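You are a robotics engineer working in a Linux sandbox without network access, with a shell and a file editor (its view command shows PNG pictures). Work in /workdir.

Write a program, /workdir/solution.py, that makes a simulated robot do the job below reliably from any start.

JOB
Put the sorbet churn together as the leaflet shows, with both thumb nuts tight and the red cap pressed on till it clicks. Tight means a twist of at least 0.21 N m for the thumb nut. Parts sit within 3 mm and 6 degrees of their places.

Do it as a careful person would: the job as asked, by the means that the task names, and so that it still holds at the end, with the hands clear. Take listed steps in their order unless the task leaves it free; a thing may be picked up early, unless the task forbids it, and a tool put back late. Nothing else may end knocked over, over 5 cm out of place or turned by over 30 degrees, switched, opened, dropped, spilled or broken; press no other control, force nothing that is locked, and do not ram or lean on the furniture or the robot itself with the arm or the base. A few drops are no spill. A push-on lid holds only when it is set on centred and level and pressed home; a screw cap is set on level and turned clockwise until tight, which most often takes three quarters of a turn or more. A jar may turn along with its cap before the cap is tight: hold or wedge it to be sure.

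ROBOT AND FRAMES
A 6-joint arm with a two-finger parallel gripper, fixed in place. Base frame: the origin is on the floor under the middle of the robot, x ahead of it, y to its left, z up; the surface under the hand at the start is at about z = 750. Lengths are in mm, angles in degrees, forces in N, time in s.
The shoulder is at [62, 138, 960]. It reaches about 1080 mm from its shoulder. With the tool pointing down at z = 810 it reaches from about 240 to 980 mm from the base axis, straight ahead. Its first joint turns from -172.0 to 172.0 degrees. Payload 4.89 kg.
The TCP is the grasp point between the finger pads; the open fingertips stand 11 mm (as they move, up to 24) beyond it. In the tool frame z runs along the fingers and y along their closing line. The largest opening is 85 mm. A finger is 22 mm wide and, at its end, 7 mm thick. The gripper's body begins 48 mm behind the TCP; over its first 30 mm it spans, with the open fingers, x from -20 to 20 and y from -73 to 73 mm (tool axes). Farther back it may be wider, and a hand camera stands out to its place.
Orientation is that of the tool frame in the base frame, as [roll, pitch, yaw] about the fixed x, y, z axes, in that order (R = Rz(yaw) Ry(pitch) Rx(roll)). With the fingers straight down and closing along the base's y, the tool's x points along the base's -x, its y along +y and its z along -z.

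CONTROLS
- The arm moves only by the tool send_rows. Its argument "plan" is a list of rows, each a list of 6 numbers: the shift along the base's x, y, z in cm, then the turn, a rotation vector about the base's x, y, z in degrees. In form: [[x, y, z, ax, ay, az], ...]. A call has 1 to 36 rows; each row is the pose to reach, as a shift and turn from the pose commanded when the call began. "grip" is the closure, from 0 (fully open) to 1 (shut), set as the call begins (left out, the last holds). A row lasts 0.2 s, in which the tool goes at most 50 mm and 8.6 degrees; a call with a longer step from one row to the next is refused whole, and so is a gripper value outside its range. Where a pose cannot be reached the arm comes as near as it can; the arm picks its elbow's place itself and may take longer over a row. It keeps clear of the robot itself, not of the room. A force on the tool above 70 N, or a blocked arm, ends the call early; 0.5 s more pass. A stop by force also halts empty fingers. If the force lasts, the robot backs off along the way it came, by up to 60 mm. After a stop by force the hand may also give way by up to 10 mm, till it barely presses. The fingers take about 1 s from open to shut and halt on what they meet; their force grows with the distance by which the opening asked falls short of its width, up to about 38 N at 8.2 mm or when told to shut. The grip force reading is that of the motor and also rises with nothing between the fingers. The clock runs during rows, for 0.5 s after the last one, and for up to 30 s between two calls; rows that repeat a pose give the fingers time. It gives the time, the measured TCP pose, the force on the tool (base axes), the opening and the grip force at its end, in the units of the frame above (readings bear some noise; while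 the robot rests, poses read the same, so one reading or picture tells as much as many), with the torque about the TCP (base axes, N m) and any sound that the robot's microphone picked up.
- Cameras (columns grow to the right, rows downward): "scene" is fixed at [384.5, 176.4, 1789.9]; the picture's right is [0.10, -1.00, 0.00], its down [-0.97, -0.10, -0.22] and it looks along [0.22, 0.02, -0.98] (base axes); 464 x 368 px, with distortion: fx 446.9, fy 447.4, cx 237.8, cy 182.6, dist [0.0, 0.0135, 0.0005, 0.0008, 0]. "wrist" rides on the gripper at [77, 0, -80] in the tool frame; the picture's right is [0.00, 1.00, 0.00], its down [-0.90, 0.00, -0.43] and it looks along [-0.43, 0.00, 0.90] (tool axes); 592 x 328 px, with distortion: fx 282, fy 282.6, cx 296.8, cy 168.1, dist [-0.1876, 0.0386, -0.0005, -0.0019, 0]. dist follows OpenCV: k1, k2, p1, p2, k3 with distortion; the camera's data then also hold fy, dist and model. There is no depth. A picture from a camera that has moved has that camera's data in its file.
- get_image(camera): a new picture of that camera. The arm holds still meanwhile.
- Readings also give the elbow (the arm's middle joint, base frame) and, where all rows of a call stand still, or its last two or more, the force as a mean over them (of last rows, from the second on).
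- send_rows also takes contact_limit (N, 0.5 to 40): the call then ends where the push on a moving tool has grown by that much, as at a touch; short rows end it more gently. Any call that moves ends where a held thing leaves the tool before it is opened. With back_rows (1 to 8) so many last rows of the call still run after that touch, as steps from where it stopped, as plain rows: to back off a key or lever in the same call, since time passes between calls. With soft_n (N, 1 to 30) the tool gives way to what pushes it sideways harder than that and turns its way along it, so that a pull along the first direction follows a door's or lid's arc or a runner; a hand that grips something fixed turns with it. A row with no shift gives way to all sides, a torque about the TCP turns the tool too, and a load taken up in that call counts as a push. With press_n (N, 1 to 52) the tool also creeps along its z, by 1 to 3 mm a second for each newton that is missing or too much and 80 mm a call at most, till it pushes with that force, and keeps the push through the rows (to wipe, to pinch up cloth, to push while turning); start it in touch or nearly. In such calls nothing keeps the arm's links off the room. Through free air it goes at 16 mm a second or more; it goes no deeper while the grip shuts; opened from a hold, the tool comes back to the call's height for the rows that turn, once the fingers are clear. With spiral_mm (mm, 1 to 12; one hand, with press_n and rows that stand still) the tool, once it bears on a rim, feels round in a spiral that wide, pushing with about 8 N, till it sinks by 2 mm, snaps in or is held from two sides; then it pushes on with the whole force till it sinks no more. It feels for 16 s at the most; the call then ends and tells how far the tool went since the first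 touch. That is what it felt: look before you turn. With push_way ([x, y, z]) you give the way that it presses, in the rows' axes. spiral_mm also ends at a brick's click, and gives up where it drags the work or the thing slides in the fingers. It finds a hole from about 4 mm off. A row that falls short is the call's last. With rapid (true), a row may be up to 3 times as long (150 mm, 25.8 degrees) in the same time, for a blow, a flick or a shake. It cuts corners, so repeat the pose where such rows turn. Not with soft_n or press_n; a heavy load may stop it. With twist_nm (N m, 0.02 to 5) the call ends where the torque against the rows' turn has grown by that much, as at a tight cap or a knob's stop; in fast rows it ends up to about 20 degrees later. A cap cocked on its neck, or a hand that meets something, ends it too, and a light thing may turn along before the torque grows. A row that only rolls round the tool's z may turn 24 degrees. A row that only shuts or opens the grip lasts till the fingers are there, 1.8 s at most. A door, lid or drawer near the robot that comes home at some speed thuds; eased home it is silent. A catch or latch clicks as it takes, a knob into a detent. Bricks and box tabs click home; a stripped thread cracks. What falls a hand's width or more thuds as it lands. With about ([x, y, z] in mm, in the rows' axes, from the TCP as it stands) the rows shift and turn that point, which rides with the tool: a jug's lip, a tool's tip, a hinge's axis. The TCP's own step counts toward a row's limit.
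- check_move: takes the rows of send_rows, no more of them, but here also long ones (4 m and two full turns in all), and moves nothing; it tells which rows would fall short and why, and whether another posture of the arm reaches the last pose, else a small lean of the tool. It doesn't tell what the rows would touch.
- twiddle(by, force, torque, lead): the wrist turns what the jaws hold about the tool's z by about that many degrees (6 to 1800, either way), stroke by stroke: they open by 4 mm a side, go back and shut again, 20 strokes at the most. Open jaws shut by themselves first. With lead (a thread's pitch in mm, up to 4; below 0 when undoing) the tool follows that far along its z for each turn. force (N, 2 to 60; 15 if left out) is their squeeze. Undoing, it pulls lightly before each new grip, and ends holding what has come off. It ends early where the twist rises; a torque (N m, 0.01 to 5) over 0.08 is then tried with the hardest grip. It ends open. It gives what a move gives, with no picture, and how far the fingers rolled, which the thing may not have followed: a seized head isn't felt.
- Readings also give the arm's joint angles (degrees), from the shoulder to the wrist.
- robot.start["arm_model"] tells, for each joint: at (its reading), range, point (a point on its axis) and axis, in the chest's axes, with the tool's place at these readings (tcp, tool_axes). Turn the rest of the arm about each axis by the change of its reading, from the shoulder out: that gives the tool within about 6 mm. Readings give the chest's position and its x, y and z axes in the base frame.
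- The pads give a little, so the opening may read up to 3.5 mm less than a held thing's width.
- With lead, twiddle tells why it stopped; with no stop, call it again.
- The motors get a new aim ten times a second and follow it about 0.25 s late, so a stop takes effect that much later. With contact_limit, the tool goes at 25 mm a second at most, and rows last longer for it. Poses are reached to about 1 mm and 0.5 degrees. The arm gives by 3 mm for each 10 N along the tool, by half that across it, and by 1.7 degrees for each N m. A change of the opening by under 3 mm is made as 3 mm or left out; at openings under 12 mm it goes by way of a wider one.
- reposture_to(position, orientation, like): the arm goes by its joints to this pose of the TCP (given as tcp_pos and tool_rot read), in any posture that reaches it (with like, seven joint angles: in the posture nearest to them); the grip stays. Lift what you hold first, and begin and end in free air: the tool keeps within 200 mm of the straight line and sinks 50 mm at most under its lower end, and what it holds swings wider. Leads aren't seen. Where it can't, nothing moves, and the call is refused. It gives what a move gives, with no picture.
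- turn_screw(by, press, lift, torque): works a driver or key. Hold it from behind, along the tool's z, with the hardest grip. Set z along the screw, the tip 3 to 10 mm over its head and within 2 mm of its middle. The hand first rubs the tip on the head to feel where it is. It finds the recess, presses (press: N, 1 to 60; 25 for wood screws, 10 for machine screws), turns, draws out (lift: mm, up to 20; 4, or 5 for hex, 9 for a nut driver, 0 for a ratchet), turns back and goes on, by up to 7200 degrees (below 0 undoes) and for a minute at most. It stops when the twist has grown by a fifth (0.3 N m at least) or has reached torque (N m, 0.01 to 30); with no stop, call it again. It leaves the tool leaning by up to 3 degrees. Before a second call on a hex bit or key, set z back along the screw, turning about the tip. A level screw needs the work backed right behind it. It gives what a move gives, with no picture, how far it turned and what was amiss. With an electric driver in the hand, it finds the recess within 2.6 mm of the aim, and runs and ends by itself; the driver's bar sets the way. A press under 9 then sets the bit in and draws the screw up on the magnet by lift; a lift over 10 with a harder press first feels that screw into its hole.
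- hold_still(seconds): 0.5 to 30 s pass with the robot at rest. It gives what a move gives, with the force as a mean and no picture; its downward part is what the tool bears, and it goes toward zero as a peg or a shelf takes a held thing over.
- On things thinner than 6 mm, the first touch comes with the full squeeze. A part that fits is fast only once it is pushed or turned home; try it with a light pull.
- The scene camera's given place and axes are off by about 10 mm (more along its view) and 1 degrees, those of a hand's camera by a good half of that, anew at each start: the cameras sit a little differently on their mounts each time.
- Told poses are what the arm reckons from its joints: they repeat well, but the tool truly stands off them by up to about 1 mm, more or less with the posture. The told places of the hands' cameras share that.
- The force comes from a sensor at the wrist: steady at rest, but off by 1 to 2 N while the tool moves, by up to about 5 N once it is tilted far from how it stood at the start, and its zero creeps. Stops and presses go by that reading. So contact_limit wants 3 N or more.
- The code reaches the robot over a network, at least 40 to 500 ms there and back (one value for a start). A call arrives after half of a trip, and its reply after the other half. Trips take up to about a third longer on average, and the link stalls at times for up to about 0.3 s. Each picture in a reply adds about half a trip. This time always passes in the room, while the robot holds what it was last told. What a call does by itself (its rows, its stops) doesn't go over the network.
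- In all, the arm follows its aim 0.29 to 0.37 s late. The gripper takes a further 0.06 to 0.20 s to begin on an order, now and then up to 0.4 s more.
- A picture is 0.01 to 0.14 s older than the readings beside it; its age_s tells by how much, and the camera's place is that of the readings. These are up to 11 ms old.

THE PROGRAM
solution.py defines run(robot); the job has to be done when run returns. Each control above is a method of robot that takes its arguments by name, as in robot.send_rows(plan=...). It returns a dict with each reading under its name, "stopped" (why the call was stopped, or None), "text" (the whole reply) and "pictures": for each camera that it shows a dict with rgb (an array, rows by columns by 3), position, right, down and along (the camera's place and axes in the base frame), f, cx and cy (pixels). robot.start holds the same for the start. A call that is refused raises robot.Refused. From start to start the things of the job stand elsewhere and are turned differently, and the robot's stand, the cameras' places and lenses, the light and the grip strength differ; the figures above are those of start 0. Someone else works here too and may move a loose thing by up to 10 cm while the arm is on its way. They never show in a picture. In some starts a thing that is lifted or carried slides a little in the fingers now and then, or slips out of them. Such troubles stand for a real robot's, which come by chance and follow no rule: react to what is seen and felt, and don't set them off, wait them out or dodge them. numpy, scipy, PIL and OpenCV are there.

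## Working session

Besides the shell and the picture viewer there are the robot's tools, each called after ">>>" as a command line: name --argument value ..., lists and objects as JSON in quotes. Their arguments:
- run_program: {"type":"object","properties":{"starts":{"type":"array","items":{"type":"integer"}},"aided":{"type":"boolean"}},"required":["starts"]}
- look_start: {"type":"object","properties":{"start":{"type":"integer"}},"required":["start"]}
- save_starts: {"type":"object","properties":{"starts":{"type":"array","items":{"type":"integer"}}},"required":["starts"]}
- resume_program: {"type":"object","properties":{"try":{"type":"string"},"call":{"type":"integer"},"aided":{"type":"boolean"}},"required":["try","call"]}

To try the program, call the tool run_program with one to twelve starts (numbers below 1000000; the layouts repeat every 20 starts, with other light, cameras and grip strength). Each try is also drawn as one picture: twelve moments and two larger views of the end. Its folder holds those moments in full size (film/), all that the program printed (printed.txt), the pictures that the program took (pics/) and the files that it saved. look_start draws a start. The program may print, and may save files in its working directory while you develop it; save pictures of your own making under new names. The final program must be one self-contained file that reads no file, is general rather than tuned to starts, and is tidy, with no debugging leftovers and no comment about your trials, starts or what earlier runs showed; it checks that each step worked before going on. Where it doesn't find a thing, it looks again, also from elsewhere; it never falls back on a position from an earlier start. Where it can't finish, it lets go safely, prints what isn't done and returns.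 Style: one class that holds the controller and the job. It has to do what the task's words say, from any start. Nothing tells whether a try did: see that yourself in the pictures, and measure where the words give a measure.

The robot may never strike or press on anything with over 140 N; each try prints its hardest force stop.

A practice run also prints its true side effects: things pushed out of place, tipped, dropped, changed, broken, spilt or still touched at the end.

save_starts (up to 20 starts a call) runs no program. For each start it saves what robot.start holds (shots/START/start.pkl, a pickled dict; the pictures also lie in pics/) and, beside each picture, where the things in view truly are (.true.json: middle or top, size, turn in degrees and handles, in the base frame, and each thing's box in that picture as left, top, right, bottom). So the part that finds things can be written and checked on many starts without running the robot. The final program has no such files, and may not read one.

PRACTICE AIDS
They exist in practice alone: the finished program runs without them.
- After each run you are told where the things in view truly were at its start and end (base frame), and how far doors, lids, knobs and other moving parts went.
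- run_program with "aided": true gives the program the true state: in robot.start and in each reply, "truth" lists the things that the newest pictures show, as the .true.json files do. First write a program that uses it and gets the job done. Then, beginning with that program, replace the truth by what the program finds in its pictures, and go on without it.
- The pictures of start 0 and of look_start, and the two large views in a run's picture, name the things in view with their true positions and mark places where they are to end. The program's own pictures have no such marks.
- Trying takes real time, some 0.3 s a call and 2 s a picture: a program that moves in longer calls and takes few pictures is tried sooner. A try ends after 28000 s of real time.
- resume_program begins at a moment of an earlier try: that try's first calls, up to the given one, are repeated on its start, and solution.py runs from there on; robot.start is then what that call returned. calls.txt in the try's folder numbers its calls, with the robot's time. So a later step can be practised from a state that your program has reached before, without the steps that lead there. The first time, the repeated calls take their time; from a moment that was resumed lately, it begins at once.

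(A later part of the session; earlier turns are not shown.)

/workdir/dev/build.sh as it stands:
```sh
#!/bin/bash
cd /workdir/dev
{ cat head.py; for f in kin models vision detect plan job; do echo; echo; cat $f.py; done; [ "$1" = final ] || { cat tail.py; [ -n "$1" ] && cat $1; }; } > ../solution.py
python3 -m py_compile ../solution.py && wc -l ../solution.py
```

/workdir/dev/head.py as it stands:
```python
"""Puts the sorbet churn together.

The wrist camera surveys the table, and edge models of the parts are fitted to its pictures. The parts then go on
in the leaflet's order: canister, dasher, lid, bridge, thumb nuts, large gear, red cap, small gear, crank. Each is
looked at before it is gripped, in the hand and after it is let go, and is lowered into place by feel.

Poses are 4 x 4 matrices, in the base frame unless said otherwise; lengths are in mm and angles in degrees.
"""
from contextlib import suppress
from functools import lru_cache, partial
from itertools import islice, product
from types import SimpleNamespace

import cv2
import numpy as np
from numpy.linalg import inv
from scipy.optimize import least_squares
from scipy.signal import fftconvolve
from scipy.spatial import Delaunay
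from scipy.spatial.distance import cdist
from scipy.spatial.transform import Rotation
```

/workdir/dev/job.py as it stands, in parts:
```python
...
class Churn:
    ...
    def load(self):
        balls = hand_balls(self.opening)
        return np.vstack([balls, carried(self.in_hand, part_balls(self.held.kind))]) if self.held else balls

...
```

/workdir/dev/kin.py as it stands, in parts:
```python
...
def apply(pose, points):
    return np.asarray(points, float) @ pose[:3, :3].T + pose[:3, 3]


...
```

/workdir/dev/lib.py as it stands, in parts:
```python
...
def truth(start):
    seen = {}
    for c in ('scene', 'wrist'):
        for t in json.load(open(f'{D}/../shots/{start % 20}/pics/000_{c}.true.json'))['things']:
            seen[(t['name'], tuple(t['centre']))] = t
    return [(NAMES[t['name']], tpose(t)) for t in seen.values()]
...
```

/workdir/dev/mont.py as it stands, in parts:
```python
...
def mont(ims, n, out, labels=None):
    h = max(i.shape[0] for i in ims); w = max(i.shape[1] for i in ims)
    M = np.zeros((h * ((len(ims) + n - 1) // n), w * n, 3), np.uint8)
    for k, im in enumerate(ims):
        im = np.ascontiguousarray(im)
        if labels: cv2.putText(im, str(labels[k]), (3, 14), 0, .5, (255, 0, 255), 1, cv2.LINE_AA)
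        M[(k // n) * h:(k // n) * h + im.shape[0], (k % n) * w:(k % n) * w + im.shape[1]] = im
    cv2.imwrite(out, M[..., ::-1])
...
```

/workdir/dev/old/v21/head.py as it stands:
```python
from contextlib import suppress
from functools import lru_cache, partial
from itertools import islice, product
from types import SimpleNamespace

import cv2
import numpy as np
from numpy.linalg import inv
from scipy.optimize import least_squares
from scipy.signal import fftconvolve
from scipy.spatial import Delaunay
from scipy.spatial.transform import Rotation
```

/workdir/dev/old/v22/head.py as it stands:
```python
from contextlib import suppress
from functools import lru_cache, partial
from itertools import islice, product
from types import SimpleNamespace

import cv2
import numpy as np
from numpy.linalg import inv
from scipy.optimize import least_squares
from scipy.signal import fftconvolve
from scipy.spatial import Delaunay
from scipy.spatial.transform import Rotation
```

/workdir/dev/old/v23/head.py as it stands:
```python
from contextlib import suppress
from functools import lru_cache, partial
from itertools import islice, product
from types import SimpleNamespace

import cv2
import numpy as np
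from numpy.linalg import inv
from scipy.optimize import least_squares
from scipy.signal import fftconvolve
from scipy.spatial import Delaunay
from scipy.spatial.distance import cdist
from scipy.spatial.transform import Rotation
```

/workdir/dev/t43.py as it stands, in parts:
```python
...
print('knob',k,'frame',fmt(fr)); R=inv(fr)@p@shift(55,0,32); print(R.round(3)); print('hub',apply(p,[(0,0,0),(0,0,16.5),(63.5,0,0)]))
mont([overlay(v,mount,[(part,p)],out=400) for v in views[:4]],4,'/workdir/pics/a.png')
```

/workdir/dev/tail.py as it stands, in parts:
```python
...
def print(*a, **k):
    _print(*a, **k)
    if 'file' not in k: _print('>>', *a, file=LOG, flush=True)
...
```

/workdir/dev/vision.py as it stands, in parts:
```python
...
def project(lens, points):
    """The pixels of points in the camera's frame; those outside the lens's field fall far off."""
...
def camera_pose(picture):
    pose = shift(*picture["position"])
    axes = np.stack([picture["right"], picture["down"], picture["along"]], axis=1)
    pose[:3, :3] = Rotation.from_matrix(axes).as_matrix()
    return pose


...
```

View /workdir/runs/042_start119/film.png

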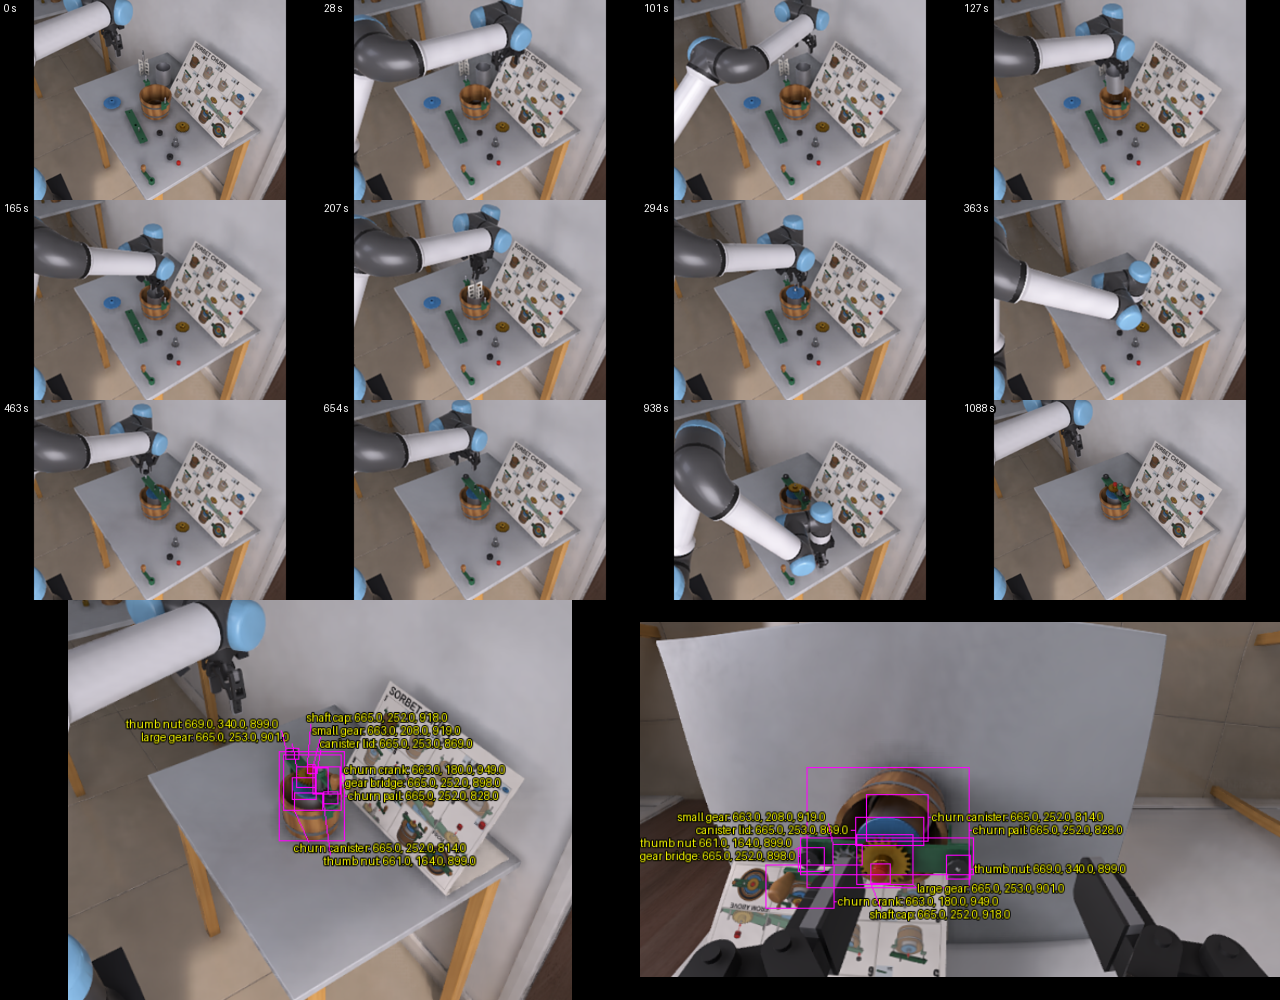

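```bash
cd /workdir/runs; for d in 042_start120 042_start122; do grep -h -B11 "missed the" $d/log.txt | head -8 | cut -c1-175; echo; done; grep -h -B11 "missed the" 040_start*/log.txt | head -8 | cut -c1-175
```

```text
view 104 cam-in-tool 77.7 0.3 -79.4 -25.5 -0.1 90.1
fit132 lid v[104] 672.4 365.7 750.0 0.0 0.0 0.0 d=-0.1,-0.2,0.0,0.0,0.0,0.0 s=0.82
fit133 lid v[102, 104] 672.5 365.7 750.0 0.0 0.0 0.0 d=0.0,0.1,0.0,0.0,0.0,0.0 s=0.83
#105 t268.5 2r[-0.1,-0.1,0.0,0.0,0.0,0.0]  p=672.1,365.8,831.0 r=-180.0,0.1,-165.0 F=-0.5,-0.5,0.4 T=0.05,-0.05,0.02 w=39.9 joints allow a turn about the tool's z of: [170.0, 
#106 t272.8 17r[0.0,0.0,-45.0,0.0,0.0,0.0] {'contact_limit': 6} p=672.6,365.6,786.0 r=-180.0,0.1,-165.0 F=0.0,0.1,0.6 T=-0.05,0.01,0.02 w=39.9 joints allow a turn about the to
#107 t274.5 2r[0.0,0.0,0.0,0.0,0.0,0.0] {'grip': 0.82} p=672.6,365.6,786.0 r=-180.0,0.1,-165.0 F=0.3,-0.1,0.5 T=-0.01,0.05,0.01 w=15.2 mean force: [0.16, 0.13, 0.4] | joints a
#108 t275.8 2r[0.0,0.0,0.0,0.0,0.0,0.0]  p=672.6,365.7,786.0 r=-180.0,0.1,-165.0 F=0.3,-0.2,0.2 T=0.01,0.05,0.02 w=15.2 mean force: [0.16, 0.12, 0.41] | joints allow a turn ab
== let_go lid

#285 t920.0 2r[0.1,0.1,0.0,0.0,0.0,0.0]  p=801.4,-1.3,822.4 r=180.0,0.0,164.8 F=0.6,0.2,-0.5 T=-0.04,0.09,0.01 w=31.9 joints allow a turn about the tool's z of: [170.0, -180.0
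#286 t921.4 3r[0.2,-0.0,0.0,-0.0,-0.0,0.1]  p=802.4,-1.3,822.1 r=180.0,0.0,164.8 F=1.0,0.7,-0.4 T=-0.09,0.12,-0.01 w=31.9 joints allow a turn about the tool's z of: [170.0, -1
#287 t922.8 3r[-0.2,-0.0,0.1,-0.0,-0.0,0.1]  p=802.2,-1.1,822.4 r=-180.0,0.0,165.3 F=0.2,0.4,-0.8 T=-0.06,0.03,0.00 w=31.9 joints allow a turn about the tool's z of: [170.0, -
#288 t924.2 3r[-0.1,-0.1,0.0,0.0,-0.0,-0.1]  p=802.1,-1.0,822.5 r=-179.9,0.0,165.3 F=0.0,0.4,-0.8 T=-0.06,0.00,0.00 w=31.9 joints allow a turn about the tool's z of: [170.0, -
#289 t928.4 17r[0.0,-0.0,-45.0,0.0,0.0,0.0] {'contact_limit': 6} p=801.6,-1.5,777.7 r=-180.0,0.0,165.3 F=0.3,0.6,-0.2 T=-0.07,0.03,0.00 w=31.9 joints allow a turn about the to
#290 t929.9 2r[0.0,0.0,0.0,0.0,0.0,0.0] {'grip': 0.91} p=801.5,-1.4,777.7 r=-180.0,0.0,165.3 F=0.4,0.6,-0.3 T=-0.09,0.04,0.01 w=8.4 mean force: [0.27, 0.56, -0.32] | joints al
#291 t931.1 2r[0.0,0.0,0.0,0.0,0.0,0.0]  p=801.6,-1.4,777.7 r=-180.0,0.0,165.3 F=0.4,0.4,-0.6 T=-0.05,0.03,0.01 w=8.4 mean force: [0.29, 0.58, -0.34] | joints allow a turn abo
== let_go cap

#108 t260.8 3r[0.3,0.2,-0.1,-0.0,0.0,-0.0]  p=629.0,498.6,830.9 r=180.0,0.1,-149.9 F=-0.2,0.0,0.4 T=-0.01,-0.03,0.01 w=39.6 joints allow a turn about the tool's z of: [170.0, 
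#109 t262.2 3r[-0.1,-0.2,0.1,-0.0,0.0,-0.0]  p=629.0,498.5,830.8 r=180.0,0.1,-149.9 F=-0.2,0.5,0.0 T=-0.06,-0.03,0.00 w=39.6 joints allow a turn about the tool's z of: [170.0,
#110 t263.6 3r[-0.1,-0.1,0.1,-0.0,0.0,-0.0]  p=628.7,497.6,831.3 r=180.0,0.1,-149.9 F=-0.3,0.4,0.1 T=-0.03,-0.04,0.01 w=39.6 joints allow a turn about the tool's z of: [170.0,
#111 t265.0 3r[-0.0,0.1,-0.0,-0.0,0.0,-0.0]  p=628.4,498.4,831.0 r=180.0,0.1,-149.9 F=0.1,0.3,0.7 T=-0.02,0.02,0.01 w=39.6 joints allow a turn about the tool's z of: [170.0, -
#112 t269.2 17r[-0.1,-0.1,-45.0,0.0,0.0,0.0] {'contact_limit': 6} p=628.7,497.9,786.5 r=180.0,0.1,-149.9 F=0.2,-0.2,0.8 T=0.04,0.02,0.00 w=39.6 joints allow a turn about the t
#113 t270.8 2r[0.0,0.0,0.0,0.0,0.0,0.0] {'grip': 0.82} p=628.7,497.9,786.5 r=180.0,0.1,-150.4 F=0.4,0.0,1.0 T=0.01,0.05,0.00 w=15.7 mean force: [0.32, -0.08, 0.94] | joints al
#114 t272.0 2r[0.0,0.0,0.0,0.0,0.0,0.0]  p=628.7,497.9,786.5 r=180.0,0.1,-150.4 F=0.3,-0.4,0.7 T=0.06,0.04,0.01 w=15.7 mean force: [0.35, -0.1, 0.93] | joints allow a turn abo
== let_go lid
```

```bash
cd /workdir/dev; ./build.sh final; md5sum ../solution.py; grep -n "open(\|pickle\|truth\|print(" ../solution.py; cp ../solution.py old/final_v24.py
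```

```text
1550 ../solution.py
70a69c4da4d4d4ea9763199d85900d67  ../solution.py
1375:                print(f"Trying again: {setback}.")
1542:            print("The churn is put together.")
1545:            print(f"Not done: {trouble}. Not fitted: {', '.join(left) or 'nothing else'}.")
```

>>> run_program --starts '[204,205,206,207,208,209,210,211,212,213,214,215]'

```text
start 204: the program ran to its end; ended at 1120 s after 375 calls; force stops 0; side effects: none; picture: runs/043_start204/film.png
truly, at the start (base frame, mm): churn pail middle [703.0, 271.0, 828.0], turned 103.0 degrees; churn canister middle [846.0, 532.0, 800.0], turned -122.0 degrees; churn dasher middle [690.0, 524.0, 825.0], turned 85.0 degrees; canister lid middle [531.0, 512.0, 762.0], turned -15.0 degrees; gear bridge middle [555.0, 314.0, 773.0], turned -82.0 degrees; large gear middle [712.0, 50.0, 760.0], turned -170.0 degrees; small gear middle [559.0, -34.0, 778.0], turned -93.0 degrees; churn crank middle [481.0, 224.0, 772.0], turned 106.0 degrees; thumb nut middle [549.0, 43.0, 758.0], turned -48.0 degrees; thumb nut middle [476.0, 417.0, 758.0], turned 37.0 degrees; shaft cap middle [481.0, 69.0, 757.0], turned -6.0 degrees
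truly, at the end (base frame, mm): churn pail middle [703.0, 272.0, 828.0], turned 104.0 degrees; churn canister middle [704.0, 271.0, 814.0], turned -4.0 degrees; canister lid middle [704.0, 272.0, 869.0], turned -30.0 degrees; gear bridge middle [704.0, 272.0, 898.0], turned 104.0 degrees; large gear middle [703.0, 272.0, 901.0], turned -76.0 degrees; small gear middle [693.0, 316.0, 919.0], turned 15.0 degrees; churn crank middle [686.0, 342.0, 949.0], turned 104.0 degrees; thumb nut middle [724.0, 186.0, 899.0], turned -114.0 degrees; thumb nut middle [682.0, 357.0, 899.0], turned 64.0 degrees; shaft cap middle [703.0, 272.0, 918.0], turned 19.0 degrees
Trying again: the cap is not where it was.
The churn is put together.

start 205: the program ran to its end; ended at 1677 s after 511 calls; force stops 0; side effects: none; picture: runs/043_start205/film.png
truly, at the start (base frame, mm): churn pail middle [625.0, 310.0, 828.0], turned -90.0 degrees; churn canister middle [624.0, 499.0, 800.0], turned -78.0 degrees; churn dasher middle [769.0, 633.0, 825.0], turned 61.0 degrees; canister lid middle [490.0, 595.0, 762.0], turned 19.0 degrees; gear bridge middle [489.0, 366.0, 773.0], turned -79.0 degrees; large gear middle [479.0, 97.0, 760.0], turned -167.0 degrees; small gear middle [658.0, 149.0, 778.0], turned -5.0 degrees; churn crank middle [690.0, 50.0, 772.0], turned -89.0 degrees; thumb nut middle [571.0, 119.0, 758.0], turned 159.0 degrees; thumb nut middle [488.0, 186.0, 758.0], turned -104.0 degrees; shaft cap middle [579.0, 65.0, 757.0], turned 72.0 degrees; leaflet middle [852.0, 162.0, 883.0], turned -87.0 degrees
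truly, at the end (base frame, mm): churn pail middle [625.0, 310.0, 828.0], turned -89.0 degrees; churn canister middle [625.0, 311.0, 814.0], turned -107.0 degrees; canister lid middle [625.0, 311.0, 869.0], turned -10.0 degrees; gear bridge middle [625.0, 310.0, 898.0], turned -89.0 degrees; large gear middle [625.0, 311.0, 901.0], turned -179.0 degrees; small gear middle [626.0, 265.0, 919.0], turned -178.0 degrees; churn crank middle [627.0, 238.0, 949.0], turned -88.0 degrees; thumb nut middle [624.0, 398.0, 899.0], turned -132.0 degrees; thumb nut middle [626.0, 222.0, 899.0], turned -68.0 degrees; shaft cap middle [625.0, 311.0, 918.0], turned 102.0 degrees; leaflet middle [852.0, 162.0, 883.0], turned -87.0 degrees
Trying again: the canister has slipped out of the fingers.
Trying again: the nut is not where it was.
The churn is put together.

start 206: the program ran to its end; ended at 1264 s after 369 calls; force stops 0; side effects: none; picture: runs/043_start206/film.png
truly, at the start (base frame, mm): churn pail middle [703.0, 380.0, 828.0], turned -91.0 degrees; churn canister middle [747.0, 568.0, 800.0], turned -105.0 degrees; churn dasher middle [723.0, 687.0, 825.0], turned 81.0 degrees; canister lid middle [633.0, 578.0, 762.0], turned 91.0 degrees; gear bridge middle [574.0, 294.0, 773.0], turned -96.0 degrees; large gear middle [567.0, 79.0, 760.0], turned -64.0 degrees; small gear middle [837.0, 470.0, 778.0], turned 97.0 degrees; churn crank middle [738.0, 73.0, 772.0], turned -5.0 degrees; thumb nut middle [834.0, 115.0, 758.0], turned -43.0 degrees; thumb nut middle [646.0, 106.0, 758.0], turned 121.0 degrees
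truly, at the end (base frame, mm): churn pail middle [703.0, 380.0, 828.0], turned -90.0 degrees; churn canister middle [703.0, 381.0, 814.0], turned -121.0 degrees; canister lid middle [703.0, 381.0, 869.0], turned 76.0 degrees; gear bridge middle [702.0, 380.0, 898.0], turned -90.0 degrees; large gear middle [703.0, 381.0, 901.0], turned -1.0 degrees; small gear middle [900.0, 550.0, 762.0], turned -75.0 degrees; churn crank middle [738.0, 73.0, 772.0], turned -5.0 degrees; thumb nut middle [703.0, 468.0, 899.0], turned -12.0 degrees; thumb nut middle [702.0, 292.0, 899.0], turned 162.0 degrees; shaft cap middle [703.0, 381.0, 918.0], turned 21.0 degrees
Trying again: the small gear has slipped out of the fingers.
Not done: the small gear is not to be seen. Not fitted: crank, small gear.

start 207: the program ran to its end; ended at 1121 s after 392 calls; force stops 0; side effects: none; picture: runs/043_start207/film.png
truly, at the start (base frame, mm): churn pail middle [815.0, 281.0, 828.0], turned -90.0 degrees; churn canister middle [968.0, 491.0, 800.0], turned -22.0 degrees; churn dasher middle [646.0, 280.0, 825.0], turned 158.0 degrees; canister lid middle [765.0, 472.0, 762.0], turned -13.0 degrees; gear bridge middle [625.0, -37.0, 773.0], turned 86.0 degrees; large gear middle [849.0, 103.0, 760.0], turned 92.0 degrees; small gear middle [727.0, -50.0, 778.0], turned 83.0 degrees; churn crank middle [735.0, 124.0, 772.0], turned -172.0 degrees; thumb nut middle [708.0, 43.0, 758.0], turned -72.0 degrees; thumb nut middle [728.0, -133.0, 758.0], turned -179.0 degrees; shaft cap middle [864.0, -16.0, 757.0], turned -57.0 degrees
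truly, at the end (base frame, mm): churn pail middle [815.0, 281.0, 828.0], turned -90.0 degrees; churn canister middle [816.0, 282.0, 814.0], turned 54.0 degrees; canister lid middle [816.0, 282.0, 869.0], turned -27.0 degrees; gear bridge middle [815.0, 282.0, 898.0], turned -90.0 degrees; large gear middle [816.0, 282.0, 901.0], turned 91.0 degrees; small gear middle [816.0, 237.0, 919.0], turned -180.0 degrees; churn crank middle [816.0, 210.0, 949.0], turned -90.0 degrees; thumb nut middle [815.0, 369.0, 899.0], turned -15.0 degrees; thumb nut middle [815.0, 193.0, 899.0], turned 113.0 degrees; shaft cap middle [816.0, 282.0, 918.0], turned -26.0 degrees
Trying again: the small gear has slipped out of the fingers.
The churn is put together.

start 208: the program ran to its end; ended at 1089 s after 383 calls; force stops 0; side effects: none; picture: runs/043_start208/film.png
truly, at the start (base frame, mm): churn pail middle [804.0, 375.0, 828.0], turned -84.0 degrees; churn canister middle [898.0, 554.0, 800.0], turned -120.0 degrees; churn dasher middle [771.0, 666.0, 825.0], turned -80.0 degrees; canister lid middle [637.0, 606.0, 762.0], turned -96.0 degrees; gear bridge middle [613.0, 315.0, 773.0], turned 100.0 degrees; large gear middle [810.0, 187.0, 760.0], turned -83.0 degrees; small gear middle [711.0, 136.0, 778.0], turned -15.0 degrees; churn crank middle [592.0, 111.0, 772.0], turned -96.0 degrees; thumb nut middle [679.0, 484.0, 758.0], turned 62.0 degrees; thumb nut middle [844.0, 10.0, 758.0], turned 37.0 degrees; shaft cap middle [880.0, 233.0, 757.0], turned 12.0 degrees
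truly, at the end (base frame, mm): churn pail middle [803.0, 375.0, 828.0], turned -83.0 degrees; churn canister middle [803.0, 375.0, 814.0], turned -127.0 degrees; canister lid middle [804.0, 374.0, 869.0], turned -102.0 degrees; gear bridge middle [803.0, 375.0, 898.0], turned 97.0 degrees; large gear middle [803.0, 375.0, 901.0], turned 7.0 degrees; small gear middle [797.0, 419.0, 919.0], turned -84.0 degrees; churn crank middle [795.0, 446.0, 949.0], turned 96.0 degrees; thumb nut middle [793.0, 462.0, 899.0], turned 116.0 degrees; thumb nut middle [813.0, 287.0, 899.0], turned -32.0 degrees; shaft cap middle [803.0, 375.0, 918.0], turned 65.0 degrees
Trying again: the canister is not where it was.
The churn is put together.

start 209: the program ran to its end; ended at 1164 s after 424 calls; force stops 0; side effects: none; picture: runs/043_start209/film.png
truly, at the start (base frame, mm): churn pail middle [752.0, 377.0, 828.0], turned -93.0 degrees; churn canister middle [768.0, 543.0, 800.0], turned 92.0 degrees; churn dasher middle [878.0, 552.0, 825.0], turned 64.0 degrees; canister lid middle [573.0, 645.0, 762.0], turned 57.0 degrees; gear bridge middle [577.0, 465.0, 773.0], turned -113.0 degrees; large gear middle [600.0, 231.0, 760.0], turned -78.0 degrees; small gear middle [621.0, 66.0, 778.0], turned 145.0 degrees; churn crank middle [728.0, 42.0, 772.0], turned 175.0 degrees; thumb nut middle [806.0, 129.0, 758.0], turned -100.0 degrees; thumb nut middle [742.0, 195.0, 758.0], turned -26.0 degrees; shaft cap middle [739.0, 108.0, 757.0], turned 28.0 degrees
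truly, at the end (base frame, mm): churn pail middle [752.0, 377.0, 828.0], turned -93.0 degrees; churn canister middle [752.0, 378.0, 814.0], turned 59.0 degrees; canister lid middle [752.0, 377.0, 869.0], turned 24.0 degrees; gear bridge middle [752.0, 377.0, 898.0], turned -92.0 degrees; large gear middle [751.0, 377.0, 901.0], turned -3.0 degrees; small gear middle [750.0, 332.0, 919.0], turned 86.0 degrees; churn crank middle [748.0, 305.0, 949.0], turned -94.0 degrees; thumb nut middle [747.0, 289.0, 899.0], turned -76.0 degrees; thumb nut middle [756.0, 465.0, 899.0], turned -14.0 degrees; shaft cap middle [751.0, 377.0, 918.0], turned 55.0 degrees
Trying again: the dasher has slid in the fingers.
The churn is put together.

start 210: the program ran to its end; ended at 1091 s after 361 calls; force stops 0; side effects: none; picture: runs/043_start210/film.png
truly, at the start (base frame, mm): churn pail middle [725.0, 232.0, 828.0], turned -163.0 degrees; churn canister middle [769.0, 423.0, 800.0], turned 95.0 degrees; churn dasher middle [675.0, 560.0, 825.0], turned -34.0 degrees; canister lid middle [566.0, 400.0, 762.0], turned -166.0 degrees; gear bridge middle [532.0, 143.0, 773.0], turned -90.0 degrees; large gear middle [772.0, 63.0, 760.0], turned -105.0 degrees; small gear middle [676.0, 9.0, 778.0], turned 72.0 degrees; churn crank middle [803.0, -43.0, 772.0], turned 74.0 degrees; thumb nut middle [672.0, 393.0, 758.0], turned 140.0 degrees; thumb nut middle [711.0, -52.0, 758.0], turned 47.0 degrees; shaft cap middle [810.0, -128.0, 757.0], turned -146.0 degrees
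truly, at the end (base frame, mm): churn pail middle [725.0, 232.0, 828.0], turned -164.0 degrees; churn canister middle [726.0, 232.0, 814.0], turned 82.0 degrees; canister lid middle [726.0, 232.0, 869.0], turned 164.0 degrees; gear bridge middle [725.0, 232.0, 898.0], turned -164.0 degrees; large gear middle [726.0, 232.0, 901.0], turned -74.0 degrees; small gear middle [682.0, 220.0, 919.0], turned 104.0 degrees; churn crank middle [656.0, 213.0, 949.0], turned -166.0 degrees; thumb nut middle [810.0, 256.0, 899.0], turned 93.0 degrees; thumb nut middle [641.0, 207.0, 899.0], turned 32.0 degrees; shaft cap middle [726.0, 232.0, 918.0], turned -145.0 degrees
The churn is put together.

start 211: the program ran to its end; ended at 1240 s after 430 calls; force stops 0; side effects: none; picture: runs/043_start211/film.png
truly, at the start (base frame, mm): churn pail middle [740.0, 214.0, 828.0], turned 14.0 degrees; churn canister middle [825.0, 390.0, 800.0], turned -145.0 degrees; churn dasher middle [766.0, 523.0, 825.0], turned -143.0 degrees; canister lid middle [604.0, 405.0, 762.0], turned -52.0 degrees; gear bridge middle [582.0, 223.0, 773.0], turned -90.0 degrees; large gear middle [797.0, -35.0, 760.0], turned 140.0 degrees; small gear middle [556.0, 85.0, 778.0], turned 91.0 degrees; churn crank middle [670.0, -7.0, 772.0], turned 67.0 degrees; thumb nut middle [530.0, 145.0, 758.0], turned 17.0 degrees; thumb nut middle [593.0, -97.0, 758.0], turned -138.0 degrees; shaft cap middle [565.0, -26.0, 757.0], turned 39.0 degrees
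truly, at the end (base frame, mm): churn pail middle [740.0, 214.0, 828.0], turned 14.0 degrees; churn canister middle [740.0, 214.0, 814.0], turned -145.0 degrees; canister lid middle [740.0, 214.0, 869.0], turned -63.0 degrees; gear bridge middle [739.0, 214.0, 898.0], turned -166.0 degrees; large gear middle [740.0, 214.0, 901.0], turned -165.0 degrees; small gear middle [695.0, 203.0, 919.0], turned 105.0 degrees; churn crank middle [669.0, 197.0, 949.0], turned -165.0 degrees; thumb nut middle [825.0, 235.0, 899.0], turned -122.0 degrees; thumb nut middle [654.0, 193.0, 899.0], turned -154.0 degrees; shaft cap middle [740.0, 214.0, 918.0], turned 54.0 degrees
Trying again: the lid has slipped out of the fingers.
Trying again: the nut has slipped out of the fingers.
Trying again: the small gear is not where it was.
The churn is put together.

start 212: the program ran to its end; ended at 1038 s after 350 calls; force stops 0; side effects: none; picture: runs/043_start212/film.png
truly, at the start (base frame, mm): churn pail middle [648.0, 136.0, 828.0], turned -5.0 degrees; churn canister middle [672.0, 281.0, 800.0], turned 90.0 degrees; churn dasher middle [809.0, 379.0, 825.0], turned -172.0 degrees; canister lid middle [544.0, 366.0, 762.0], turned -144.0 degrees; gear bridge middle [486.0, 184.0, 773.0], turned -87.0 degrees; large gear middle [493.0, -109.0, 760.0], turned 98.0 degrees; small gear middle [668.0, -142.0, 778.0], turned -173.0 degrees; churn crank middle [773.0, -11.0, 772.0], turned 80.0 degrees; thumb nut middle [603.0, -90.0, 758.0], turned 72.0 degrees; thumb nut middle [528.0, -9.0, 758.0], turned 134.0 degrees; shaft cap middle [718.0, -27.0, 757.0], turned 19.0 degrees
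truly, at the end (base frame, mm): churn pail middle [648.0, 136.0, 828.0], turned -6.0 degrees; churn canister middle [648.0, 136.0, 814.0], turned 59.0 degrees; canister lid middle [648.0, 136.0, 869.0], turned -178.0 degrees; gear bridge middle [648.0, 136.0, 898.0], turned 175.0 degrees; large gear middle [648.0, 136.0, 901.0], turned 85.0 degrees; small gear middle [603.0, 141.0, 919.0], turned 175.0 degrees; churn crank middle [576.0, 143.0, 949.0], turned 175.0 degrees; thumb nut middle [735.0, 127.0, 899.0], turned 74.0 degrees; thumb nut middle [560.0, 144.0, 899.0], turned 131.0 degrees; shaft cap middle [648.0, 136.0, 918.0], turned 43.0 degrees
The churn is put together.

start 213: the program ran to its end; ended at 1069 s after 369 calls; force stops 0; side effects: none; picture: runs/043_start213/film.png
truly, at the start (base frame, mm): churn pail middle [796.0, 131.0, 828.0], turned -83.0 degrees; churn canister middle [908.0, 350.0, 800.0], turned 57.0 degrees; churn dasher middle [677.0, 482.0, 825.0], turned 7.0 degrees; canister lid middle [754.0, 344.0, 762.0], turned -133.0 degrees; gear bridge middle [576.0, 231.0, 773.0], turned 96.0 degrees; large gear middle [817.0, -46.0, 760.0], turned -113.0 degrees; small gear middle [839.0, -148.0, 778.0], turned 111.0 degrees; churn crank middle [697.0, -100.0, 772.0], turned -93.0 degrees; thumb nut middle [672.0, 33.0, 758.0], turned 179.0 degrees; thumb nut middle [646.0, 287.0, 758.0], turned -54.0 degrees; shaft cap middle [665.0, 95.0, 757.0], turned 86.0 degrees
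truly, at the end (base frame, mm): churn pail middle [796.0, 131.0, 828.0], turned -83.0 degrees; churn canister middle [796.0, 131.0, 814.0], turned 154.0 degrees; canister lid middle [796.0, 130.0, 869.0], turned -142.0 degrees; gear bridge middle [796.0, 131.0, 898.0], turned -83.0 degrees; large gear middle [796.0, 130.0, 901.0], turned -83.0 degrees; small gear middle [801.0, 86.0, 919.0], turned -173.0 degrees; churn crank middle [805.0, 59.0, 949.0], turned -83.0 degrees; thumb nut middle [806.0, 43.0, 899.0], turned 115.0 degrees; thumb nut middle [785.0, 218.0, 899.0], turned -3.0 degrees; shaft cap middle [796.0, 131.0, 918.0], turned -148.0 degrees
The churn is put together.

start 214: the program ran to its end; ended at 1054 s after 369 calls; force stops 0; side effects: none; picture: runs/043_start214/film.png
truly, at the start (base frame, mm): churn pail middle [716.0, 288.0, 828.0], turned 1.0 degrees; churn canister middle [905.0, 478.0, 800.0], turned -101.0 degrees; churn dasher middle [599.0, 509.0, 825.0], turned 175.0 degrees; canister lid middle [762.0, 466.0, 762.0], turned 163.0 degrees; gear bridge middle [550.0, 301.0, 773.0], turned 81.0 degrees; large gear middle [767.0, 75.0, 760.0], turned -36.0 degrees; small gear middle [532.0, -26.0, 778.0], turned 45.0 degrees; churn crank middle [730.0, -26.0, 772.0], turned 121.0 degrees; thumb nut middle [600.0, 50.0, 758.0], turned 76.0 degrees; thumb nut middle [657.0, 163.0, 758.0], turned -4.0 degrees; shaft cap middle [581.0, -77.0, 757.0], turned -160.0 degrees
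truly, at the end (base frame, mm): churn pail middle [716.0, 289.0, 828.0], turned 1.0 degrees; churn canister middle [716.0, 289.0, 814.0], turned 50.0 degrees; canister lid middle [716.0, 289.0, 869.0], turned 150.0 degrees; gear bridge middle [716.0, 289.0, 898.0], turned 1.0 degrees; large gear middle [716.0, 289.0, 901.0], turned 1.0 degrees; small gear middle [762.0, 289.0, 919.0], turned 91.0 degrees; churn crank middle [789.0, 290.0, 949.0], turned 1.0 degrees; thumb nut middle [628.0, 287.0, 899.0], turned 83.0 degrees; thumb nut middle [804.0, 290.0, 899.0], turned -98.0 degrees; shaft cap middle [717.0, 289.0, 918.0], turned -115.0 degrees
The churn is put together.

start 215: the program ran to its end; ended at 981 s after 337 calls; force stops 0; side effects: none; picture: runs/043_start215/film.png
truly, at the start (base frame, mm): churn pail middle [727.0, 276.0, 828.0], turned -91.0 degrees; churn canister middle [890.0, 422.0, 800.0], turned 77.0 degrees; churn dasher middle [825.0, 549.0, 825.0], turned -106.0 degrees; canister lid middle [672.0, 506.0, 762.0], turned -31.0 degrees; gear bridge middle [540.0, 233.0, 773.0], turned -89.0 degrees; large gear middle [733.0, 107.0, 760.0], turned 80.0 degrees; small gear middle [666.0, -13.0, 778.0], turned -62.0 degrees; churn crank middle [594.0, 116.0, 772.0], turned -94.0 degrees; thumb nut middle [541.0, -11.0, 758.0], turned 32.0 degrees; thumb nut middle [601.0, -14.0, 758.0], turned 179.0 degrees; shaft cap middle [599.0, -74.0, 757.0], turned -110.0 degrees
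truly, at the end (base frame, mm): churn pail middle [727.0, 277.0, 828.0], turned -90.0 degrees; churn canister middle [727.0, 277.0, 814.0], turned 167.0 degrees; canister lid middle [726.0, 277.0, 869.0], turned -45.0 degrees; gear bridge middle [727.0, 277.0, 898.0], turned -90.0 degrees; large gear middle [726.0, 278.0, 901.0], turned 1.0 degrees; small gear middle [728.0, 232.0, 919.0], turned 1.0 degrees; churn crank middle [728.0, 205.0, 949.0], turned -89.0 degrees; thumb nut middle [727.0, 365.0, 899.0], turned 109.0 degrees; thumb nut middle [727.0, 189.0, 899.0], turned -100.0 degrees; shaft cap middle [726.0, 277.0, 918.0], turned -79.0 degrees
The churn is put together.
```

View /workdir/runs/043_start206/film.png

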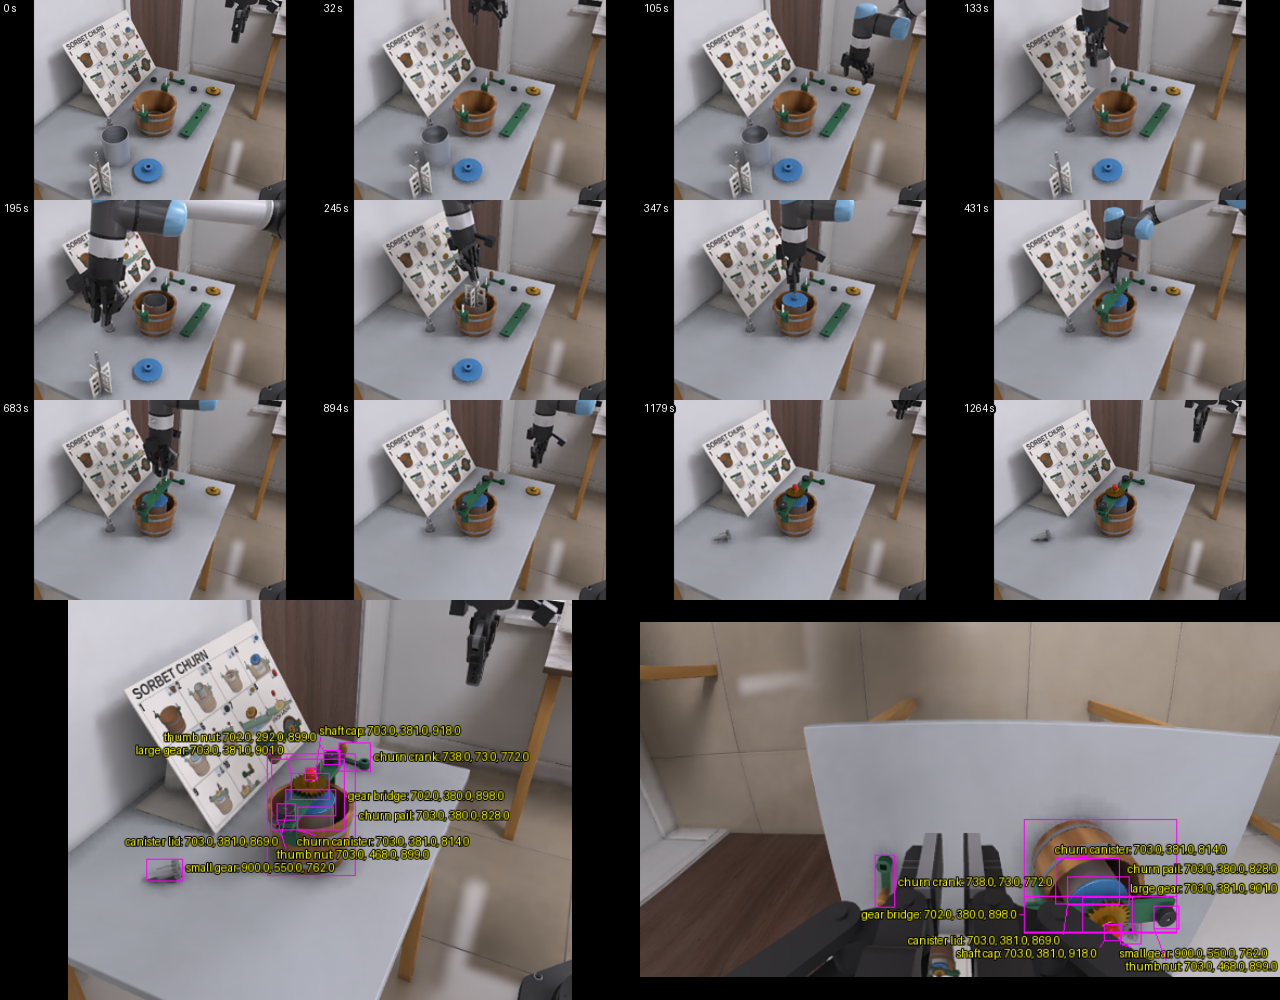

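```bash
cd /workdir/runs/043_start206; ls; ls pics | grep png | tail -42 | tr '\n' ' '; tail -3 calls.txt | cut -c1-200; cd /workdir/dev; python3 - <<'E'
import lib,pickle
for s in range(20):
    t=lib.truth(s)
    print(s, type(t)) if s==0 else None
print(str(lib.truth(6))[:300])
E
cat mkres.py; cat ov.py | head -40
```

```text
calls.txt
film
film.png
pics
printed.txt
solution.py
292_wrist.png 294_wrist.png 306_wrist.png 310_wrist.png 312_wrist.png 319_wrist.png 322_wrist.png 324_wrist.png 340_wrist.png 344_wrist.png 346_wrist.png 351_wrist.png 356_wrist.png 359_wrist.png 361_wrist.png 363_wrist.png 365_wrist.png 367_wrist.png 369_wrist.png 371_wrist.png 373_wrist.png 376_wrist.png 378_wrist.png 380_wrist.png 382_wrist.png 384_wrist.png 386_wrist.png 388_wrist.png 390_wrist.png 392_wrist.png 395_wrist.png 397_wrist.png 399_wrist.png 401_wrist.png 403_wrist.png 405_wrist.png 407_wrist.png 409_wrist.png 411_wrist.png 414_wrist.png 416_wrist.png 418_wrist.png 367 1257.0 s send_rows
368 1257.4 s get_image
369 1263.9 s send_rows
0 <class 'list'>
[('pail', array([[ -0.01745241,   0.9998477 ,   0.        , 703.        ],
       [ -0.9998477 ,  -0.01745241,   0.        , 380.        ],
       [  0.        ,   0.        ,   1.        , 750.        ],
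       [  0.        ,   0.        ,   0.        ,   1.        ]])), ('canister', array([[ -0.25
# mkres.py RUN CALL KIND [LAST]: experiment that rebuilds the state and goes on with KIND (not held)
from ov import *
run,call,kind=sys.argv[1],int(sys.argv[2]),sys.argv[3]; last=sys.argv[4] if len(sys.argv)>4 else None
G=load(run); Fs=[F for F in G['fits'] if max(F['views'])<=call and F['names']==[kind] and len(F['others'])>=10]; F=Fs[-1]
things=[(k,p.tolist()) for k,p in F['others']]+[(kind,F['poses'][0].tolist())]
area=np.vstack([apply(p,MODELS[k].solids[0].corners)[:,:2] for k,p in truth(int(run.split('start')[1]))+[o for o in F['others'] if o[0]=='leaflet']])
open('x7.py','w').write(f'''

def assemble(self):
    self.mount = np.array({F['mount'].tolist()}); self.told_mount = inv(self.aim) @ camera_pose(self.robot.get_image(camera="wrist")["pictures"]["wrist"])
    self.things = [SimpleNamespace(kind=k, pose=np.array(p)) for k, p in {things}]
    self.work_area = Delaunay(np.array({area.round().tolist()}))
    self.built = self.named("pail") + [t for t in self.things if t.pose[2, 3] > TABLE_Z + 5]
    one = {{t.kind: t for t in self.things}}
    steps = [(one["canister"], one["pail"]), (one["dasher"], one["pail"]), (one["lid"], one["dasher"]), (one["bridge"], one["pail"])] + [(n, one["pail"], x) for n, x in zip(self.named("nut"), (STUD_X, -STUD_X))] + [(one["large gear"], one["dasher"]), (one["cap"], one["dasher"]), (one["small gear"], one["bridge"], PIN_X), (one["crank"], one["small gear"])]
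    self.look_again(one[{kind!r}])
    for s in steps:
        if all(s[0] is not b for b in self.built):
            self.fit_part(*s)
            if s[0].kind == {last!r}: raise Trouble("test over")
Churn.assemble = assemble
_init = Churn.__init__
def init(self, robot):
    if "wrist" not in robot.start.get("pictures", {{}}): robot.start["pictures"] = robot.get_image(camera="wrist")["pictures"]
    _init(self, robot)
Churn.__init__ = init
''')
from lib import *
import re
def load(run):
    d=sorted(glob.glob(f'{D}/../runs/{run}*/log.pkl'))[-1][:-8]; G=pickle.load(open(d+'/log.pkl','rb')); G['dir']=d; return G
def getview(G,n):
    f=sorted(glob.glob(G['dir']+'/pics/*_wrist.png'),key=lambda x:int(os.path.basename(x).split('_')[0]))[1+sorted(G['views']).index(n)][:-4]; j=json.load(open(f+'.json')); j=j.get('camera',j)
    pic=dict(j); pic['rgb']=cv2.imread(f+'.png')[...,::-1].copy()
    v=make_view(pic,G['views'][n]['tool'],[],1); v.hand=G['views'][n]['hand']; v.n=n; return v
def show(G,k,full=False,out=420,size=None):
    F=G['fits'][k]; v=getview(G,F['views'][-1]); v.hand=F['hands'][0]
    items=[(p or n,q) for n,p,q in zip(F['names'],F['parts'],F['poses'])]
    return overlay(v,F['mount'],items,[o for o in F['others'] if not any(np.allclose(o[1],b) for b in F['before'])],size=size,out=out)
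if __name__=='__main__':
    G=load(sys.argv[1]); ims=[]
    for a in sys.argv[2:]:
        if a[0]=='v': ims.append(getview(G,int(a[1:])).rgb[::-1,::-1].astype(np.uint8))
        else: ims.append(show(G,int(a),out=500))
    mont(ims,2 if len(ims) in (2,4) or sys.argv[2][0]=='v' else 3,f'{D}/../pics/a.png')
```

```bash
cd /workdir/dev; cat lib.py | cut -c1-220; cat > t50.py <<'E'
from lib import *
d='/workdir/runs/043_start206/pics'
fs=sorted(glob.glob(d+'/*_wrist.png'),key=lambda x:int(os.path.basename(x).split('_')[0]))
ims=[]
for f in fs[-30:]:
    j=json.load(open(f[:-4]+'.json')); j=j.get('camera',j); C=camera_pose(j)
    px=project(j,apply(inv(C),[[900,550,762]]))[0]; im=cv2.imread(f)[...,::-1]
    ok=0<px[0]<592 and 0<px[1]<328
    if ok:
        c=cv2.getRectSubPix(np.ascontiguousarray(im),(100,100),tuple(map(float,px))); c=cv2.resize(c,(200,200),interpolation=cv2.INTER_CUBIC)
        cv2.putText(c,os.path.basename(f)[:3],(2,14),0,0.5,(255,255,0),1); ims.append(c)
print(len(ims)); mont(ims,6,'/workdir/pics/a.png')
E
python3 t50.py
```

```text
import os, sys, json, glob, time, pickle
D = os.path.dirname(os.path.abspath(__file__))
for f in ('head', 'kin', 'models', 'vision', 'detect', 'plan', 'job'):
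    if os.path.exists(f'{D}/{f}.py'): exec(compile(open(f'{D}/{f}.py').read(), f'{D}/{f}.py', 'exec'))
from mont import mont, up
from tri import loadpics
NAMES = {'churn pail': 'pail', 'churn canister': 'canister', 'churn dasher': 'dasher', 'canister lid': 'lid', 'gear bridge': 'bridge', 'thumb nut': 'nut', 'shaft cap': 'cap', 'churn crank': 'crank', 'large gear': 'large 
TOLD = shift(77, 0, -79.4); _a = np.radians(25.45)
TOLD[:3, :3] = np.array([[0, 1, 0], [-np.cos(_a), 0, -np.sin(_a)], [-np.sin(_a), 0, np.cos(_a)]]).T
def truth(start):
    seen = {}
    for c in ('scene', 'wrist'):
        for t in json.load(open(f'{D}/../shots/{start % 20}/pics/000_{c}.true.json'))['things']:
            seen[(t['name'], tuple(t['centre']))] = t
    return [(NAMES[t['name']], tpose(t)) for t in seen.values()]
def tpose(t):
    p = shift(*t['centre'][:2], t['foot_top_z'][0]) @ turn('z', t['yaw'])
    return p @ shift(-26.5) if t['name'] == 'churn crank' else p
def overlay(view, mount, items, others=(), size=None, out=400):
    px = []
    for name, pose in items:
        pts, _ = visible_edges(MODELS[name] if isinstance(name, str) else name, pose, view, mount, others)
        px.append(project(view.lens, apply(inv(view.tool @ mount) @ pose, pts)))
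    px = np.vstack(px)
    c = (px.min(0) + px.max(0)) / 2 if len(px) else np.array([296, 164]); size = size or (max(np.ptp(px, axis=0)) + 24 if len(px) else 300)
    s = out / size; M = np.array([[-s, 0, out / 2 + s * c[0]], [0, -s, out / 2 + s * c[1]]])
    im = cv2.warpAffine(view.rgb, M, (out, out), flags=cv2.INTER_CUBIC).clip(0, 255).astype(np.uint8)
    for q in px @ M[:, :2].T + M[:, 2]: cv2.circle(im, (int(q[0] * 16), int(q[1] * 16)), 14, (255, 0, 255), -1, cv2.LINE_AA, 4)
    return im
def fmt(p):
    return np.r_[p[:3, 3], Rotation.from_matrix(p[:3, :3]).as_euler('xyz', degrees=True)].round(2)
np.set_printoptions(suppress=True, linewidth=200)
20
```

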